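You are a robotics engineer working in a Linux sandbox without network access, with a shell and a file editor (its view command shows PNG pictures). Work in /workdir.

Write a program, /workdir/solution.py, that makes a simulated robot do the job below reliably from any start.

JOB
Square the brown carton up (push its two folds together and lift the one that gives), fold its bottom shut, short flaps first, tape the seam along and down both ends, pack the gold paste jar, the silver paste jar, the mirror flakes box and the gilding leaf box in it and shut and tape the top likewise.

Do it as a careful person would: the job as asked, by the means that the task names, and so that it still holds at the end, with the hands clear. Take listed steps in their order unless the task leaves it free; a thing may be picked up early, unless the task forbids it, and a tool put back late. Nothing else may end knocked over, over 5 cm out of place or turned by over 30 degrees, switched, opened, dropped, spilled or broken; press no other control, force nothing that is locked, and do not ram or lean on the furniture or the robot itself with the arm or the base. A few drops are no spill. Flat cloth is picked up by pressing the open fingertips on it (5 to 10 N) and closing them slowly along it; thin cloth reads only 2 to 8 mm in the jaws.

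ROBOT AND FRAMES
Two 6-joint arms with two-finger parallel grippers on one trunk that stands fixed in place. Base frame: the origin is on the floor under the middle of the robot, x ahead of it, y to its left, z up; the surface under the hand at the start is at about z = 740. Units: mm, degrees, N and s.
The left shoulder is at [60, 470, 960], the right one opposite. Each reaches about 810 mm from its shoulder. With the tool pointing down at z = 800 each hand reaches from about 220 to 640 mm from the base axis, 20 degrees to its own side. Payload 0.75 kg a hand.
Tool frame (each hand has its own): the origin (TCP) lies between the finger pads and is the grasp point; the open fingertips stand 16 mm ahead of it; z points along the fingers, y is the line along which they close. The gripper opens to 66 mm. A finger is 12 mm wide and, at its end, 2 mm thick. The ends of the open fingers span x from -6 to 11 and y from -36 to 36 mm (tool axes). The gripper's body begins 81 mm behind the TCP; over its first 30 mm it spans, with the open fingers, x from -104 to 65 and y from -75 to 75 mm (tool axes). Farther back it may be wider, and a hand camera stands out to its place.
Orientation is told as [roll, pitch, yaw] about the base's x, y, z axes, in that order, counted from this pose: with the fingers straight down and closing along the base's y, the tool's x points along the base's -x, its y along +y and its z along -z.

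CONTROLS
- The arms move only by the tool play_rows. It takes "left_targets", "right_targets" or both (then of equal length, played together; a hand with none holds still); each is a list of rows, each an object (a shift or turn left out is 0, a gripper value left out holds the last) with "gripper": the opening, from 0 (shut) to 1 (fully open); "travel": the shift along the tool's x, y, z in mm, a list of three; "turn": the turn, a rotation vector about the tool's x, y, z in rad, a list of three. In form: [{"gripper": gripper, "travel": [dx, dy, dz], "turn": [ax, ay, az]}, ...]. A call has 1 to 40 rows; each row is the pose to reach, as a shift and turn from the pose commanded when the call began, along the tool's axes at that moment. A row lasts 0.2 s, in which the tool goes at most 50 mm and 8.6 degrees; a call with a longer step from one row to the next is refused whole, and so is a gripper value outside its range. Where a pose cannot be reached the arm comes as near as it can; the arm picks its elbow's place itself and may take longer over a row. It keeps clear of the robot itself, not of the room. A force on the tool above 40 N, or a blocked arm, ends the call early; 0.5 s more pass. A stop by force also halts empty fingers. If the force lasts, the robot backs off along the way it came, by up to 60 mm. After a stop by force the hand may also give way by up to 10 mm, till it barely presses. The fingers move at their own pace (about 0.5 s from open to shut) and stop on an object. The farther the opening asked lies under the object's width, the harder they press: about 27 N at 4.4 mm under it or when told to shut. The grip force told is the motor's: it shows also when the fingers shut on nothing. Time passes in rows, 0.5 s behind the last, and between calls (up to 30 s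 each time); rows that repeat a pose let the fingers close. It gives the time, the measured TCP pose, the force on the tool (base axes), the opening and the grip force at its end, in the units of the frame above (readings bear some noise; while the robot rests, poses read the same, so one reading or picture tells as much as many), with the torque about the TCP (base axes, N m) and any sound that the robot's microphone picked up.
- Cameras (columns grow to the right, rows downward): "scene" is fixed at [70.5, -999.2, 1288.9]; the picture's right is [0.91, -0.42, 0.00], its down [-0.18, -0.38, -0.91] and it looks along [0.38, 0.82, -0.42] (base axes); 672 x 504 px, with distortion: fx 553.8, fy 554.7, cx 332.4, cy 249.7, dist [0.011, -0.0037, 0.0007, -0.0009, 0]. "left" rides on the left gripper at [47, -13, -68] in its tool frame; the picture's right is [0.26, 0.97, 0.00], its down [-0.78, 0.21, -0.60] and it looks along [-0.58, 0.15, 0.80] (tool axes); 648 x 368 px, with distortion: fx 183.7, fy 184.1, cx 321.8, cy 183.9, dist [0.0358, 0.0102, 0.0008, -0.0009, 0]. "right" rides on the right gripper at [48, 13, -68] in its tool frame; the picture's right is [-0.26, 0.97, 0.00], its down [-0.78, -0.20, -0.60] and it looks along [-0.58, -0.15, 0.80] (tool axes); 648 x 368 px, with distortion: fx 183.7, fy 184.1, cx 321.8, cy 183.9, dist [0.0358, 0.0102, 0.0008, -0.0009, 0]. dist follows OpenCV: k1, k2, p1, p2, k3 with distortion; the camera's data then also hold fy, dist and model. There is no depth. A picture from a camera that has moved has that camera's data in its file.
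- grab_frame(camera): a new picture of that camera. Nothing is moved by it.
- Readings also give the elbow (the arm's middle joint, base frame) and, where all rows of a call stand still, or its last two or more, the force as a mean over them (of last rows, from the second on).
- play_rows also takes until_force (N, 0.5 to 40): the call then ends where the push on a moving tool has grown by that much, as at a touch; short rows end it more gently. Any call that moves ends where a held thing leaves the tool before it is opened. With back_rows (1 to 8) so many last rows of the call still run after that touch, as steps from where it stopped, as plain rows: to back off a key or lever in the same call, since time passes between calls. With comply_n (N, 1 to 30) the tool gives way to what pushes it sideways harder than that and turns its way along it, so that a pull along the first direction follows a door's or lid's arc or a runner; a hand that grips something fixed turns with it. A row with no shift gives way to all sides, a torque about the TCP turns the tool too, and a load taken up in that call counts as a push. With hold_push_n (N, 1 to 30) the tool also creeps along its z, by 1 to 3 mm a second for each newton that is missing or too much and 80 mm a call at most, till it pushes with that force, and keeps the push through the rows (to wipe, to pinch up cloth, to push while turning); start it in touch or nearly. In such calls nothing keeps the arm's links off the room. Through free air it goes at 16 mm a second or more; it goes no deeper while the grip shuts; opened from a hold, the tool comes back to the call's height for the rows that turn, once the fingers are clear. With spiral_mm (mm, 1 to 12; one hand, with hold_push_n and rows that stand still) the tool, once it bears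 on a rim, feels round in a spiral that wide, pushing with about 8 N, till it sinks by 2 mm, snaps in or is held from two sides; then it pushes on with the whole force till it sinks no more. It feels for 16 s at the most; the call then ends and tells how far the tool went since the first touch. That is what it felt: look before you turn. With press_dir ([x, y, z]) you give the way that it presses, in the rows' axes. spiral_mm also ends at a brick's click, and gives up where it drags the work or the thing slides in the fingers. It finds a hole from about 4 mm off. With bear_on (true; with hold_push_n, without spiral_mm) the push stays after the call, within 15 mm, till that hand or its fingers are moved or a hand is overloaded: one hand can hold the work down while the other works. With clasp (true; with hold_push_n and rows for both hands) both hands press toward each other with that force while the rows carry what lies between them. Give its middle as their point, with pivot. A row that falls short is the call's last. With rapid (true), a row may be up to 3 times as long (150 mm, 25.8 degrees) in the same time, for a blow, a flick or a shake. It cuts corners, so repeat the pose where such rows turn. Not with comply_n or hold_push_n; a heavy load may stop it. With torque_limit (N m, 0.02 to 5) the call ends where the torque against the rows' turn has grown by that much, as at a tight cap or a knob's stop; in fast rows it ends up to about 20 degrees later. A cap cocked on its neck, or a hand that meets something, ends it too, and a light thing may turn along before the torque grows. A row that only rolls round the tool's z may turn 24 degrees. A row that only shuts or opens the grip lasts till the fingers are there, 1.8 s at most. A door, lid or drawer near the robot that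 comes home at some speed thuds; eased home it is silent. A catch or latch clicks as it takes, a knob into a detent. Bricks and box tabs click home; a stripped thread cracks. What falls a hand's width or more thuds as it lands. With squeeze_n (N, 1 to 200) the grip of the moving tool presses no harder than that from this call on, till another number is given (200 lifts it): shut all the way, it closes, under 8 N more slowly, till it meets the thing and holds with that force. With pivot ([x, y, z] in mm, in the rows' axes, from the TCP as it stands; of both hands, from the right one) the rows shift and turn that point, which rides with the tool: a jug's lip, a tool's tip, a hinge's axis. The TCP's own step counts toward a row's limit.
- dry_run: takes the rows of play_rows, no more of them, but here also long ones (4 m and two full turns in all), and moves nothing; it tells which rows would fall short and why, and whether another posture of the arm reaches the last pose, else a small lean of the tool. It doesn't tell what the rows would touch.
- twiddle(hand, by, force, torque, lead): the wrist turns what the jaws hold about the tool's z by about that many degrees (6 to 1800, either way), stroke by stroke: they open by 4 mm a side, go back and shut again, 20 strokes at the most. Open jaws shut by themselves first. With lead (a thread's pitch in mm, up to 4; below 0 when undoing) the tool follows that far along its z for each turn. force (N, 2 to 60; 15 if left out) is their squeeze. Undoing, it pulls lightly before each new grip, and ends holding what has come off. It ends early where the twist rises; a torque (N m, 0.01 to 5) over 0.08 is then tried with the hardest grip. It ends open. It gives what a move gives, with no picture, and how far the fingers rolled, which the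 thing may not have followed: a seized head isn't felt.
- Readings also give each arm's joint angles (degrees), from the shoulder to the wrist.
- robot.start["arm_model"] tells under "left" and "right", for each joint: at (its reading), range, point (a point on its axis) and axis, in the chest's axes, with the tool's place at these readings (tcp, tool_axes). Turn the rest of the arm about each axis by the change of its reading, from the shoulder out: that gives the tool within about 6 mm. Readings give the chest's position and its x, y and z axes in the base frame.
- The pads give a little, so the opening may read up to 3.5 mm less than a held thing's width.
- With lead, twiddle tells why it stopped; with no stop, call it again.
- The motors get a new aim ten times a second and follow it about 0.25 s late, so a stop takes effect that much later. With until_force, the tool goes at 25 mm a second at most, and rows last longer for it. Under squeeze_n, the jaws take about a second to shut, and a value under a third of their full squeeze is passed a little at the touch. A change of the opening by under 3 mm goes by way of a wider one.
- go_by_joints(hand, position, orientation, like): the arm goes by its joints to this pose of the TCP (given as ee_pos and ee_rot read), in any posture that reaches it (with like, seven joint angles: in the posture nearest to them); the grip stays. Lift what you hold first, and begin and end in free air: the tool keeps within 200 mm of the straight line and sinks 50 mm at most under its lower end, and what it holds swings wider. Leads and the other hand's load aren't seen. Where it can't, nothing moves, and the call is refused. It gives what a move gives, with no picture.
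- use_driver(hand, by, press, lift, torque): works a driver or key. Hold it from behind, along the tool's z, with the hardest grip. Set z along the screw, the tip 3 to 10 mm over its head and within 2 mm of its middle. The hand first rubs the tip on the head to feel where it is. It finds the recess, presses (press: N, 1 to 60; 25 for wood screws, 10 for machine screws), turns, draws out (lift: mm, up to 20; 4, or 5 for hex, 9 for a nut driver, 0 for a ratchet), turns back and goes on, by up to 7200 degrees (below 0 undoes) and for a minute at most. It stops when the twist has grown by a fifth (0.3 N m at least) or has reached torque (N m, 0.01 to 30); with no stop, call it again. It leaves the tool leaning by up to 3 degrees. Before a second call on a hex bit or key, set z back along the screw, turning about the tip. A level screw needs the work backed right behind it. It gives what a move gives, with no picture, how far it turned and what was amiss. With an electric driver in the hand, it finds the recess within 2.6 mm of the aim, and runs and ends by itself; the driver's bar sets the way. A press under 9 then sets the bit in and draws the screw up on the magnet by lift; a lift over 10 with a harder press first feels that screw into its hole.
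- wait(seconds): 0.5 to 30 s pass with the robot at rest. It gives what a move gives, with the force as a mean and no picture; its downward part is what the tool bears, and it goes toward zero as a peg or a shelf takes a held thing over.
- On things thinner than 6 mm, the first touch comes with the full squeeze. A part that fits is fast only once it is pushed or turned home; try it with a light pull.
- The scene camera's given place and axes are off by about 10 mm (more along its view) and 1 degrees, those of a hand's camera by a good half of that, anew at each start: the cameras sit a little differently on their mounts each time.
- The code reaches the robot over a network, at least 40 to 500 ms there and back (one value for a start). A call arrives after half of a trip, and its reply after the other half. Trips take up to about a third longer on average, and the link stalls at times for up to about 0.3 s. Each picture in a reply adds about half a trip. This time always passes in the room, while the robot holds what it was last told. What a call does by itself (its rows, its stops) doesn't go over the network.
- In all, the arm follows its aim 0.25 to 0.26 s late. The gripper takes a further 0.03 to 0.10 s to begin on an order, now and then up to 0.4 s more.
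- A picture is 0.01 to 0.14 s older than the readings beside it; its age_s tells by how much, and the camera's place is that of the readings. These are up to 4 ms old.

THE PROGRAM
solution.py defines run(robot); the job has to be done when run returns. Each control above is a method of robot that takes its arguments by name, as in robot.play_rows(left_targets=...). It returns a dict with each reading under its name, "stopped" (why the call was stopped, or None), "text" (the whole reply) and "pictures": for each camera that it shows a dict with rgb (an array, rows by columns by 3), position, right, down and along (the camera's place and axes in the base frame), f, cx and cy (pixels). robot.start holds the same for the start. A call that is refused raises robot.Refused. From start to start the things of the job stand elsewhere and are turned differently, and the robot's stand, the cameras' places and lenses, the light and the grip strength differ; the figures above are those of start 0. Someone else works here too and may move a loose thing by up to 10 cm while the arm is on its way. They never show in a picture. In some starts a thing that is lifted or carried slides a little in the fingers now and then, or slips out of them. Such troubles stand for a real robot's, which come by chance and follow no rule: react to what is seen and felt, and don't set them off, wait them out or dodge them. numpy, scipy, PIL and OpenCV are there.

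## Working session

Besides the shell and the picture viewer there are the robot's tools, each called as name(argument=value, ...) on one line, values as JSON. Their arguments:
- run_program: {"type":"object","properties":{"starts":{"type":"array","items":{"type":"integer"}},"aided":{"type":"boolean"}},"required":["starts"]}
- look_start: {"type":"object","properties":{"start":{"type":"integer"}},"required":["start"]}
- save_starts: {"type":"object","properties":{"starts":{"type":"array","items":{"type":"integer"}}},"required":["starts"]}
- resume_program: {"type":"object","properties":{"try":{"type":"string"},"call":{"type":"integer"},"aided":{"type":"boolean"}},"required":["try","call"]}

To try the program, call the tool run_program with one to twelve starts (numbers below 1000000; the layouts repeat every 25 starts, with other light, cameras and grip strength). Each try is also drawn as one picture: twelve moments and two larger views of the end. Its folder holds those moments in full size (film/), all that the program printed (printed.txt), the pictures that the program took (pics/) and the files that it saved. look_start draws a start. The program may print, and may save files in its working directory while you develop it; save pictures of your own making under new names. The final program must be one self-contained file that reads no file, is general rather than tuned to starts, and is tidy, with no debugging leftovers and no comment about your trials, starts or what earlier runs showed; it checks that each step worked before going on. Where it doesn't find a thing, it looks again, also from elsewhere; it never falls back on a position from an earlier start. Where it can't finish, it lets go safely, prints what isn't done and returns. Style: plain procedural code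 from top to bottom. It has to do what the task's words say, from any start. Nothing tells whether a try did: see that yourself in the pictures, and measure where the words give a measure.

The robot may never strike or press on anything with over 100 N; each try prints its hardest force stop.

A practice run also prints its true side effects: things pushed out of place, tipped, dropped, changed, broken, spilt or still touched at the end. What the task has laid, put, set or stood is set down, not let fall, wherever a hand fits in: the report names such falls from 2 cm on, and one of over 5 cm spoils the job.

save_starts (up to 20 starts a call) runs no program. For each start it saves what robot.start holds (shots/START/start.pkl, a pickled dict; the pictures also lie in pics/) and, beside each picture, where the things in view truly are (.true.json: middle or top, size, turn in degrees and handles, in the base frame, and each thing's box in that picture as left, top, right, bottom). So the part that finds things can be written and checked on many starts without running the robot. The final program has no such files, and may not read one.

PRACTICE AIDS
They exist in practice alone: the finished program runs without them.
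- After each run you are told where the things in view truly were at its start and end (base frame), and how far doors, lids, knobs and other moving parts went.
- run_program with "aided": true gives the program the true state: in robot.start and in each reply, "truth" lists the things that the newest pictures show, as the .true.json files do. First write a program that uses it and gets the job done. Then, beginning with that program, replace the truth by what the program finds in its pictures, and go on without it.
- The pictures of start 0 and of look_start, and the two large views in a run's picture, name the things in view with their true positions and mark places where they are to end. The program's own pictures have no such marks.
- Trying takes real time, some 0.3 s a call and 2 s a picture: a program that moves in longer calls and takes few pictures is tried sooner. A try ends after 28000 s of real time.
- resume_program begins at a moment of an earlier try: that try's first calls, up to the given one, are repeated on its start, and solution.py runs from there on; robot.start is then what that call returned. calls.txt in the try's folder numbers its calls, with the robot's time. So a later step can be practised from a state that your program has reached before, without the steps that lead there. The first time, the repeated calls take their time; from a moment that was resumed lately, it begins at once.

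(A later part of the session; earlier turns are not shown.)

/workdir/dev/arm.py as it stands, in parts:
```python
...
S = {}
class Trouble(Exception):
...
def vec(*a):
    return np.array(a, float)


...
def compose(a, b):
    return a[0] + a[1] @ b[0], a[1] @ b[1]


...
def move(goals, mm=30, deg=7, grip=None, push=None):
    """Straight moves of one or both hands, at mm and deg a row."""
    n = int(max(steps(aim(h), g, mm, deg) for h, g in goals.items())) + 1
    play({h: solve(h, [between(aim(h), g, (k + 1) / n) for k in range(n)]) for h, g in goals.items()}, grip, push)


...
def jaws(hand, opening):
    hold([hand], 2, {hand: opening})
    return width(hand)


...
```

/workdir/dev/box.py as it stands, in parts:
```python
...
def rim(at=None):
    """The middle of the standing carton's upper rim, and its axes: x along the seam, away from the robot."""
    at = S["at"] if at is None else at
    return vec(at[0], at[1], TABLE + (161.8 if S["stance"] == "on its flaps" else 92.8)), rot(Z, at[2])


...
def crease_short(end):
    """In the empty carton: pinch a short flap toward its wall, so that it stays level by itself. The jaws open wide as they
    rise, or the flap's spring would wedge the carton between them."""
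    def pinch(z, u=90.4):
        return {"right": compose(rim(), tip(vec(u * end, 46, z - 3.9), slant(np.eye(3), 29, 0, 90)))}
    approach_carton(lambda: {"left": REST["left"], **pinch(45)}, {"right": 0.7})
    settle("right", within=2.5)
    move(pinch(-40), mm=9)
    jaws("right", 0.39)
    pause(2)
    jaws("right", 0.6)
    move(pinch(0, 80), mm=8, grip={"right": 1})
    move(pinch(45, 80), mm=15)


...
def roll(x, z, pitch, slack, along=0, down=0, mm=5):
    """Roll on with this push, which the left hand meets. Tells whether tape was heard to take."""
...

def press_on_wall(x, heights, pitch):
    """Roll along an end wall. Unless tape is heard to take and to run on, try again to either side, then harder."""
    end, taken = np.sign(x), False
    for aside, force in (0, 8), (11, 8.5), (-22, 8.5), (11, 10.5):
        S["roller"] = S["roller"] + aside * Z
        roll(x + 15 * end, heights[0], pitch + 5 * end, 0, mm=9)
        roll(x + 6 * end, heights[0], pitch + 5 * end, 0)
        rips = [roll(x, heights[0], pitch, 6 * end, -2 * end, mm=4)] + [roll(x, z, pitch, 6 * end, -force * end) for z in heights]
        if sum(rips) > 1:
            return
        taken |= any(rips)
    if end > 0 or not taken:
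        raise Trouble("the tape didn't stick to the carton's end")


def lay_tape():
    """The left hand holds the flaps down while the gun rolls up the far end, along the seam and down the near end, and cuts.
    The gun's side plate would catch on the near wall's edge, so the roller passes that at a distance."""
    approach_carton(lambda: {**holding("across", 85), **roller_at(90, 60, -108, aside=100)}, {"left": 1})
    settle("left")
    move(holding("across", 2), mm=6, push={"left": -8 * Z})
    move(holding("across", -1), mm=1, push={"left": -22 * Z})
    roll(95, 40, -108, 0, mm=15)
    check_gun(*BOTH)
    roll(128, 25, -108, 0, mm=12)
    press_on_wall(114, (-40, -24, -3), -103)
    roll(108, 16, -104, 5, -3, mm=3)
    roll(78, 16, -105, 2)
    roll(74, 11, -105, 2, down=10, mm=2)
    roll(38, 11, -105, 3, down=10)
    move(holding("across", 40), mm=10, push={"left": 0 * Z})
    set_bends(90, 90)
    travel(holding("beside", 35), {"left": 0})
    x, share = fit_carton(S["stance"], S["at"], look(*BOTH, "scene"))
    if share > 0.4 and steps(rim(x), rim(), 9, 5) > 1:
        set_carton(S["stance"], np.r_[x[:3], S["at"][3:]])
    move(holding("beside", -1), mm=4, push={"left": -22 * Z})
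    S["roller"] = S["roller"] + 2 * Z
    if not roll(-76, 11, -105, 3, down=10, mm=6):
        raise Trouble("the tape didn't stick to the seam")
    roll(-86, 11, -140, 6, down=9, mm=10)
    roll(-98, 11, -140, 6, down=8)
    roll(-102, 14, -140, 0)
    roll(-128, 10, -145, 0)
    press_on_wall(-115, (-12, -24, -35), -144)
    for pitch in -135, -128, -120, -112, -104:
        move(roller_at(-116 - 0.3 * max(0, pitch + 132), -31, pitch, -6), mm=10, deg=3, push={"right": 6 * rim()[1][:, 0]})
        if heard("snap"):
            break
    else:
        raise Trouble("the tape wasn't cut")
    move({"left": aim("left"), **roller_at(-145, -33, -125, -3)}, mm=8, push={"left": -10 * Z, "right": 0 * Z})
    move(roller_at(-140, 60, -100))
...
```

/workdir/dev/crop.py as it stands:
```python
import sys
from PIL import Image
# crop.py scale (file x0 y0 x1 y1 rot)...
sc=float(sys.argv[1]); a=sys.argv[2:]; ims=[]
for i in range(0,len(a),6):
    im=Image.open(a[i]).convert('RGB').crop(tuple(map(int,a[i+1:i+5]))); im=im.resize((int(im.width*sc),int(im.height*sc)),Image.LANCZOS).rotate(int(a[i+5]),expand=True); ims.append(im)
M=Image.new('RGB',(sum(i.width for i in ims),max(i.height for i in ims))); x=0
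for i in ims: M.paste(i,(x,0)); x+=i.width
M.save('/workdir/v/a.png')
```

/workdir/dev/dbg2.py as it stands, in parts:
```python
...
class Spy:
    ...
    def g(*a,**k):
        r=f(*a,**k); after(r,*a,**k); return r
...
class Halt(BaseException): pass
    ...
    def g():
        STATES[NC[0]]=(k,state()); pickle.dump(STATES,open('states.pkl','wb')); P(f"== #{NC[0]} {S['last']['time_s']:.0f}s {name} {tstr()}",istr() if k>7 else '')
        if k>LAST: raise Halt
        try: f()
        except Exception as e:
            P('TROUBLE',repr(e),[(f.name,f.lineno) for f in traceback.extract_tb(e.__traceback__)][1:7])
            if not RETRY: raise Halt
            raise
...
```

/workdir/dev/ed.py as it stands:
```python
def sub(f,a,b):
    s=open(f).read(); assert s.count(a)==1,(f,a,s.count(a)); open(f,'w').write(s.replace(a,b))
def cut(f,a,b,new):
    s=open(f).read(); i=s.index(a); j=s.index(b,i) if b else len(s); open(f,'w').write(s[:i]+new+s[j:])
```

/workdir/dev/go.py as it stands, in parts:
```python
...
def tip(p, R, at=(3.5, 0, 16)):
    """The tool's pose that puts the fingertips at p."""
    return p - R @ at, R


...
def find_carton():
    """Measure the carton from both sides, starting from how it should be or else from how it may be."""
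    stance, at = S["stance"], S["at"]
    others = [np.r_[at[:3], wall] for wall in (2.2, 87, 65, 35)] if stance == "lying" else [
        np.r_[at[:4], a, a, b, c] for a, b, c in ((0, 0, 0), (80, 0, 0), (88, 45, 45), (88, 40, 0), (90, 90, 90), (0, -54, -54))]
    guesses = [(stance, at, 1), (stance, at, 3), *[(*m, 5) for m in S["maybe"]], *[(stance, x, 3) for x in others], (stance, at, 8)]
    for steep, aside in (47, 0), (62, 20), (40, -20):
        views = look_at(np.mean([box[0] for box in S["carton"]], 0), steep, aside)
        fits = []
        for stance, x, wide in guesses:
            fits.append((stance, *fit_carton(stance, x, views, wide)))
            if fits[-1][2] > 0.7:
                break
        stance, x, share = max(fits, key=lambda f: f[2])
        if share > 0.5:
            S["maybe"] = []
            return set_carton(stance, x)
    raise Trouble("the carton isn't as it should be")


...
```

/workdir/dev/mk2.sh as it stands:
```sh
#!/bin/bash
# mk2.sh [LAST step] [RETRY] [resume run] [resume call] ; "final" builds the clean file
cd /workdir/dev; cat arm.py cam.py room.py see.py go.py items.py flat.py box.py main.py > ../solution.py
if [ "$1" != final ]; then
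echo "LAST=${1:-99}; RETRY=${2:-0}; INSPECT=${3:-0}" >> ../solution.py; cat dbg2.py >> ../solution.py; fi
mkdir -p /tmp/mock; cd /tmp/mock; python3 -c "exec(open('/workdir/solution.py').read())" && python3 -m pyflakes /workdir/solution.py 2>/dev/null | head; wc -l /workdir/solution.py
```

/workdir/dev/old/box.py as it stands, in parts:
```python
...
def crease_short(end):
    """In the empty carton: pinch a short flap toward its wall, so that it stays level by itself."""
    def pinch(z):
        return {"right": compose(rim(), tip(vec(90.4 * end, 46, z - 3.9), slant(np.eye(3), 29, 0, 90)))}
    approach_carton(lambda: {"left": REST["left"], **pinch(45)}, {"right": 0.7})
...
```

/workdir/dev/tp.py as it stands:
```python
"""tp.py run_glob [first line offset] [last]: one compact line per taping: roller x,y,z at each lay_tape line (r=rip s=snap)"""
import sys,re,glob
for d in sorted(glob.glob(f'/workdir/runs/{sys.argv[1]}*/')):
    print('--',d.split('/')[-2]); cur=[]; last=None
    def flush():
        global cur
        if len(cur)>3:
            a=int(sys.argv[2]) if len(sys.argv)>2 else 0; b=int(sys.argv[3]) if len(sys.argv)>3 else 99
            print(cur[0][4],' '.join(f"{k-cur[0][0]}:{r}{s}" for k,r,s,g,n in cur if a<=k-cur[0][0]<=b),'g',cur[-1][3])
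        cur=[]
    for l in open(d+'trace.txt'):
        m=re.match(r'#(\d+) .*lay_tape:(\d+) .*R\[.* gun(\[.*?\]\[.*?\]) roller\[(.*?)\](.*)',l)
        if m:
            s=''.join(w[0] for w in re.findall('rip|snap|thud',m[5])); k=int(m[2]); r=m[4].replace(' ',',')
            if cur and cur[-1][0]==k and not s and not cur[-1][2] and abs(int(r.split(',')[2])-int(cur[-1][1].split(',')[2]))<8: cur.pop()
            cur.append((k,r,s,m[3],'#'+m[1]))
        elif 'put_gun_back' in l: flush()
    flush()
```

```bash
cd /workdir/dev; python3 - <<'E'
exec(open('ed.py').read())
sub('box.py','''    def pinch(z, u=90.4):
        return {"right": compose(rim(), tip(vec(u * end, 46, z - 3.9)''','''    def pinch(z):
        return {"right": compose(rim(), tip(vec(90.4 * end, 46, z - 3.9)''')
sub('box.py','''    jaws("right", 0.6)
    move(pinch(0, 80), mm=8, grip={"right": 1})
    move(pinch(45, 80), mm=15)
''','''    for z, opening in (-29, 0.54), (-16, 0.71), (-3, 0.88), (45, 1):
        move(pinch(z), mm=14, grip={"right": opening})
''')
sub('box.py','''The jaws open wide as they
    rise, or''','''The jaws open bit by
    bit as they rise, or''')
sub('go.py','        if share > 0.5:\n            S["maybe"]','        if share > 0.56:\n            S["maybe"]')
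E
python3 tp.py 058 20 36 | cut -c1-420; grep -n 'lay_tape:176[0-9]' ../runs/058_start128/trace.txt | head -22 | tail -12 | sed -E 's/^[0-9]+://; s/tape>//; s/B:[-0-9,]* T:[-0-9,]*//; s/L\[.*q[0-9]+ R/R/' | cut -c1-200
```

```text
-- 058_start128
#248 20:-83,7,11rrrr 22:-92,6,9 23:-125,-1,-13 24:-124,0,-13 24:-107,5,10 25:-133,1,6 26:-116,3,-10 26:-117,4,-10r 26:-132,7,-16 26:-113,9,0 26:-108,10,4r 26:-108,11,4 26:-133,-24,-14 26:-110,-20,3 26:-133,-20,-12 26:-82,-22,11 28:-73,-28,12 g [-5 2 -11][-3 -12 4]
#340 20:-83,4,10rrrr 22:-91,4,10 23:-125,-1,-12 24:-108,0,8 25:-134,1,6 26:-128,1,-16 26:-115,2,-8 26:-116,0,-11r 26:-132,2,-17 26:-117,4,-11 26:-137,-24,-23 26:-119,-23,-10 26:-119,-24,-26 26:-147,-15,-31 26:-119,-15,-16 26:-120,-16,-28 26:-120,-17,-39 28:-122,-17,-32 28:-127,-17,-32s 33:-169,-15,-42 34:-163,12,56 g [0 4 -10][0 2 -6]
#299 625s lay_tape:1760 R[125 68 1044]e[2 2 14]F[-9 4 7]w22.0 q86 C[379 -31 -17 91 116 0]  gun[-3 0 -11][0 -4 -1] roller[-109 9 3]  
#300 626s lay_tape:1760 R[122 70 1038]e[-2 4 19]F[-10 5 9]w21.8 q87 C[379 -31 -17 91 116 0]  gun[-3 0 -10][0 -4 0] roller[-108 11 4]  
#301 628s lay_tape:1760 R[91 54 1028]e[-1 1 -1]F[-2 8 -6]w21.8 q88 C[379 -31 -17 91 116 0]  gun[-3 0 -11][1 -5 0] roller[-139 -22 -14]  
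#302 629s lay_tape:1760 R[99 51 1029]e[-1 1 0]F[-3 9 -6]w21.8 q89 C[379 -31 -17 91 116 0]  gun[-4 0 -11][1 -5 0] roller[-133 -24 -14]  
#303 632s lay_tape:1760 R[118 46 1044]e[0 0 2]F[-2 8 -6]w21.8 q91 C[379 -31 -17 91 116 0]  gun[-3 0 -10][0 -5 0] roller[-110 -22 3]  
#304 633s lay_tape:1760 R[120 45 1046]e[2 0 4]F[-7 9 -3]w22.0 q91 C[379 -31 -17 91 116 0]  gun[-3 0 -11][0 -5 -1] roller[-109 -21 4]  
#305 634s lay_tape:1760 R[118 47 1042]e[1 2 12]F[-9 3 7]w22.0 q91 C[379 -31 -17 91 116 0]  gun[-4 0 -10][0 -6 -1] roller[-109 -22 4]  
#306 636s lay_tape:1760 R[115 50 1037]e[-2 5 18]F[-11 6 10]w21.8 q92 C[379 -31 -17 91 116 0]  gun[-4 0 -11][1 -8 0] roller[-110 -20 3]  
#307 638s lay_tape:1760 R[94 65 1029]e[0 2 0]F[3 -9 -5]w21.8 q85 C[379 -31 -17 91 116 0]  gun[-5 0 -10][0 -7 0] roller[-142 -20 -12]  
#308 639s lay_tape:1760 R[101 62 1030]e[-2 1 0]F[-3 10 -6]w21.8 q86 C[379 -31 -17 91 116 0]  gun[-3 0 -11][0 -7 0] roller[-133 -20 -12]  
#309 641s lay_tape:1760 R[121 56 1043]e[0 0 1]F[-3 10 -4]w21.8 q88 C[379 -31 -17 91 116 0]  gun[-4 0 -11][1 -8 0] roller[-112 -20 3]  
#310 642s lay_tape:1760 R[128 55 1048]e[7 -1 6]F[-4 8 -2]w21.8 q88 C[379 -31 -17 91 116 0]  gun[-4 0 -11][1 -7 0] roller[-104 -18 10]  
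```

```bash
cd /workdir/dev; cat > tr2.py <<'E'
import sys,re,glob,numpy as np
np.set_printoptions(precision=2,suppress=True,linewidth=200)
rows=[]
for pat in sys.argv[1:]:
  for d in sorted(glob.glob(f'/workdir/runs/{pat}*/')):
    cur={}
    for l in open(d+'trace.txt'):
        m=re.match(r'#(\d+) .*lay_tape:(\d+) .*R\[.*?\]e\[(.*?)\]F\[(.*?)\]w([\d.]+).* C\[(.*?)\].* gun\[(.*?)\]\[(.*?)\] roller\[(.*?)\](.*)',l)
        if m: cur[int(m[2])]=np.array(' '.join(m.group(9,7,8,3,5,6)).split(),float)[:18]
        elif 'put_gun_back' in l:
            if len(cur)>14:
                k0=min(cur); o=int(pat<'057'); g=lambda k:cur[k0+k+(o if k>7 else 0)]
                far=cur[k0+7+o]
                print(d[-4:-1],'air',g(6)[[0,2]]-(128,25),'far e',far[9],'seam e',g(20)[11],g(22)[11],'x',g(20)[0]+76,g(22)[0]+86,'air',g(25)[[0,2]]-(-128,10),'gun',g(25)[3:9])
                rows.append([far[9],g(20)[11],g(22)[11],g(22)[17]>80,1,g(22)[0]+86,*(g(25)[[0,2]]-(-128,10))])
            cur={}
a=np.array(rows,float)
for j in 5,6,7:
    w=np.linalg.lstsq(a[:,:5],a[:,j],rcond=None)[0]; print(j,a[:,j].mean().round(1),a[:,j].std().round(1),'->',(a[:,:5]@w-a[:,j]).std().round(1),w)
print(a[:,:3].mean(0))
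E
python3 tr2.py 056 057 058 | sed -E 's/\.0?([] ])/\1/g; s/ +/ /g'
```

```text
101 air [-5 -4] far e -2 seam e 0 -1 x -6 1 air [-6 -7] gun [ 1 4 -1 0 1 -2]
101 air [-2 1] far e -3 seam e 2 0 x -6 -2 air [-4 -4] gun [ 3 3 -1 0 1 -1]
103 air [ -4 -10] far e -3 seam e 8 2 x 5 11 air [ 2 -12] gun [-1 -2 -3 -1 -2 0]
115 air [-1 -7] far e -2 seam e 2 -1 x 12 7 air [ -2 -12] gun [ 1 -2 0 -1 1 -1]
118 air [ 1 -7] far e -3 seam e 1 -1 x 12 6 air [ 2 -7] gun [ 2 -1 -1 -2 1 1]
118 air [-4 0] far e -4 seam e -1 -1 x 9 0 air [-1 -5] gun [ 6 -1 0 -1 1 1]
122 air [ 4 -3] far e -4 seam e 2 -2 x 3 8 air [ 1 -7] gun [ 4 3 -4 -1 1 -1]
122 air [-4 -5] far e -5 seam e -1 -5 x 6 8 air [ -3 -13] gun [ 9 3 -1 0 1 -2]
123 air [ 0 -1] far e -4 seam e -1 -1 x 6 4 air [ 0 -5] gun [5 2 0 0 1 0]
123 air [ 0 -1] far e -4 seam e 1 -1 x 7 5 air [ 1 -6] gun [ 3 2 0 -1 1 0]
124 air [-4 -4] far e -6 seam e 1 -2 x 5 4 air [-1 -6] gun [-3 3 2 -1 -1 -1]
137 air [-2 -2] far e -2 seam e 3 -1 x -5 1 air [-4 -7] gun [ 4 5 -4 -1 2 -1]
137 air [-1 -4] far e -4 seam e 3 1 x -4 4 air [ 0 -7] gun [ 3 4 -4 -1 0 -1]
125 air [ 2 -3] far e 1 seam e -3 0 x 2 -2 air [-1 -1] gun [ 4 3 -3 -1 4 0]
125 air [-4 -5] far e -2 seam e -3 -1 x 6 0 air [-1 -1] gun [-1 4 2 -1 0 1]
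131 air [ 0 -9] far e -4 seam e 4 -1 x 3 8 air [ 5 -8] gun [ 5 2 -6 -1 3 -1]
131 air [-9 -1] far e -8 seam e 3 2 x -10 -4 air [-5 -4] gun [11 2 -8 -1 5 -1]
133 air [ 2 -10] far e -3 seam e 2 -2 x 12 9 air [ -2 -12] gun [ 2 1 -1 0 0 -1]
139 air [ 2 -11] far e -1 seam e -1 -3 x 16 3 air [ 1 -9] gun [ 1 -2 -1 -1 0 1]
139 air [-6 -8] far e -1 seam e -2 -4 x 2 -2 air [ -8 -10] gun [ 5 -1 -1 -1 2 0]
140 air [8 2] far e -5 seam e 8 5 x 12 11 air [ 3 -8] gun [ 6 -3 -2 -1 -1 -1]
140 air [-2 -4] far e -3 seam e 4 0 x 10 6 air [ -3 -11] gun [ 0 -3 -2 0 -1 -1]
142 air [ -2 -11] far e -4 seam e 4 0 x 15 12 air [ 3 -9] gun [ 0 1 -1 0 -1 0]
142 air [-5 -7] far e -4 seam e 3 0 x 9 6 air [ 0 -7] gun [ 0 1 0 0 -1 -1]
146 air [ 0 -14] far e -3 seam e 12 4 x 6 16 air [ 7 -12] gun [ 3 -4 -7 -1 2 1]
146 air [-3 -5] far e -3 seam e 6 4 x 3 5 air [ 5 -5] gun [-3 -3 -8 0 1 0]
149 air [ 0 -4] far e -3 seam e 1 1 x 4 0 air [ 2 -1] gun [-2 2 -3 -1 0 1]
149 air [-3 -3] far e -3 seam e 0 -2 x 8 2 air [ 0 -2] gun [-3 3 -1 -1 0 0]
128 air [-4 -3] far e -1 seam e 2 4 x -7 -6 air [-5 -4] gun [ -1 1 -11 -1 1 0]
128 air [-5 -3] far e -2 seam e 1 2 x -7 -5 air [-6 -4] gun [-1 1 -9 -2 0 0]
5 3.9 5.2 -> 2.9 [-0.12 1.75 -1.63 1.6 -1.25]
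6 -0.7 3.5 -> 2.9 [-0.11 0.61 -0.14 0.92 -2.82]
7 -6.9 3.4 -> 2 [-0.32 -1.2 1.43 -0.27 -5.08]
[-3.17 2.03 -0.13]
```

```bash
cd /workdir/dev; R=../runs/05; python3 crop.py 1.0 ${R}5_start109/end-160.png 190 90 440 330 180 ${R}5_start112/end-160.png 190 90 440 330 180 ${R}5_start95/end-160.png 190 90 440 330 180 ${R}7_start146/end-160.png 190 90 440 330 180
```

```text
Traceback (most recent call last):
  File "/workdir/dev/crop.py", line 6, in <module>
    im=Image.open(a[i]).convert('RGB').crop(tuple(map(int,a[i+1:i+5]))); im=im.resize((int(im.width*sc),int(im.height*sc)),Image.LANCZOS).rotate(int(a[i+5]),expand=True); ims.append(im)
       ~~~~~~~~~~^^^^^^
FileNotFoundError: [Errno 2] No such file or directory: '../runs/055_start112/end-160.png'
```

View /workdir/v/a.png

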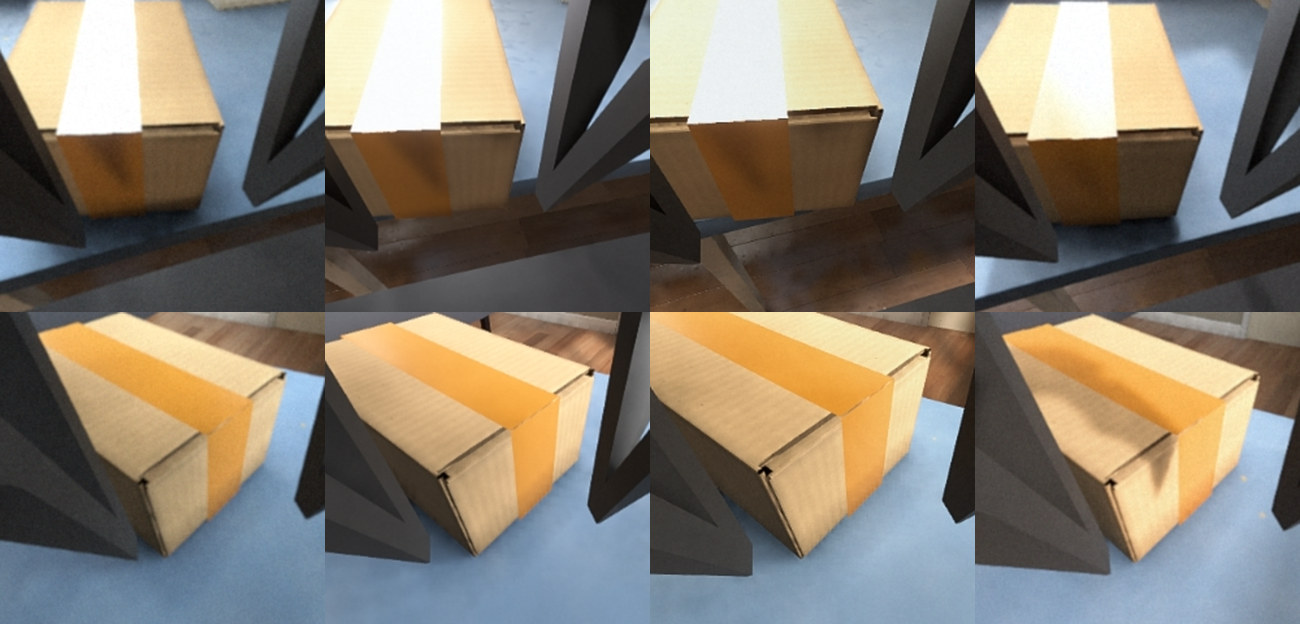

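```bash
cd /workdir/dev; cat > ends.py <<'E'
import sys,glob,cv2,numpy as np
cols=[]
for d in sorted(glob.glob(f'/workdir/runs/{sys.argv[1]}*/')):
    a,b=cv2.imread(d+'end-160.png'),cv2.imread(d+'end150.png')
    if a is None: continue
    c=np.vstack([a[130:310,240:430][::-1,::-1],b[120:320,250:440][::-1,::-1]]).copy(); cv2.putText(c,d[-4:-1],(2,14),0,.5,(0,0,255),2); cols.append(c)
cv2.imwrite('/workdir/v/a.png',np.hstack(cols))
E
python3 ends.py 057; python3 tp.py 057 26 26 | sed -E 's/ g \[.*//; s/26://g' | cut -c1-90 | grep -B2 '^#[45]' | grep -v '^#[12]' | grep -v '^--$' | paste - -
```

```text
-- 057_start125	#476 -116,3,-10 -116,3,-10r -116,3,-11 -130,5,-21 -118,4,-17 -119,5,-29r -139,-21,-31 -117
-- 057_start131	#443 -119,-3,-10 -119,-4,-17r -118,-9,-32r -119,-10,-43
-- 057_start139	#519 -118,0,-12 -118,-1,-16r -117,-6,-31r -116,-7,-42
-- 057_start140	#522 -117,8,-21 -117,10,-21r -117,11,-30r -117,10,-41
-- 057_start142	#539 -117,15,-14 -117,13,-16r -117,11,-28r -117,11,-39
-- 057_start146	#511 -116,4,-18 -117,4,-16r -117,5,-16 -117,6,-28r -117,6,-40
-- 057_start149	#452 -118,1,-11 -118,1,-14r -116,1,-26r -116,2,-36
```

View /workdir/v/a.png

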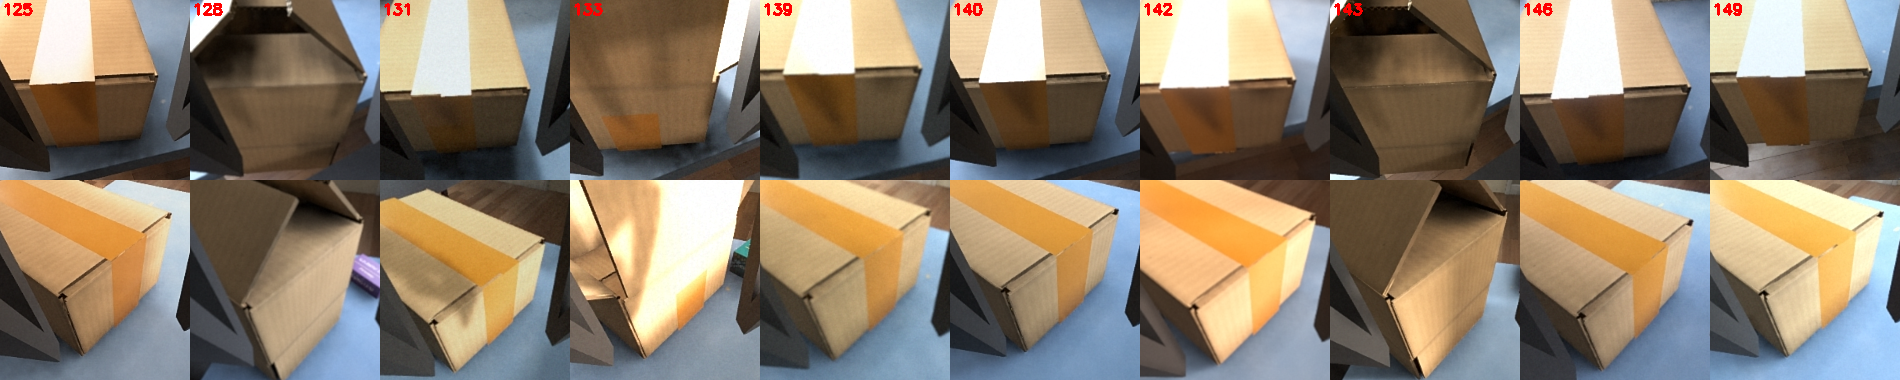

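```bash
cd /workdir/dev; python3 - <<'E'
exec(open('ed.py').read())
cut('box.py','def press_on_wall','def lay_tape','''def press_on_wall(x, heights, again, pitch):
    """Roll along an end wall. Unless tape is heard to take and, on a long stroke, to run on, press again harder or to a side."""
    end = np.sign(x)
    for aside, force in (0, 8), (0, 9.5), (11, 9), (-22, 9), (11, 11):
        S["roller"] = S["roller"] + aside * Z
        roll(x + 15 * end, heights[0], pitch + 5 * end, 0, mm=9)
        roll(x + 6 * end, heights[0], pitch + 5 * end, 0)
        rips = [roll(x, heights[0], pitch, 6 * end, -2 * end, mm=4)] + [roll(x, z, pitch, 6 * end, -force * end) for z in heights]
        if sum(rips) >= len(heights) - 1:
            return
        heights = again
    raise Trouble("the tape didn't stick to the carton's end")


''')
sub('box.py','press_on_wall(114, (-40, -24, -3), -103)','press_on_wall(114, (-40, -24, -3), (-38, -24, -3), -103)')
sub('box.py','press_on_wall(-115, (-12, -24, -35), -144)','press_on_wall(-115, (-16, -26, -35), (-27, -33), -144)')
sub('box.py','''    roll(-86, 11, -140, 6, down=9, mm=10)
    roll(-98, 11, -140, 6, down=8)
    roll(-102, 14, -140, 0)''','''    roll(-86, 11, -140, 6, down=9, mm=10)
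    roll(-96, 11, -140, 6, down=8)
    roll(-98, 14, -140, 0)''')
E
./mk2.sh 99 1 1; python3 mock2.py 3 18 | cut -c1-100
```

```text
2057 /workdir/solution.py
L3 cpu13 sim830 calls384 pics129 [gil l [463 130]>[480 150]]; [sil r [568 -44]>[ 590 -130]]; [mir l 
L18 cpu13 sim808 calls374 pics126 [gil l [578  51]>[540  90]]; [sil r [465 -96]>[ 610 -260]]; [gol r
```

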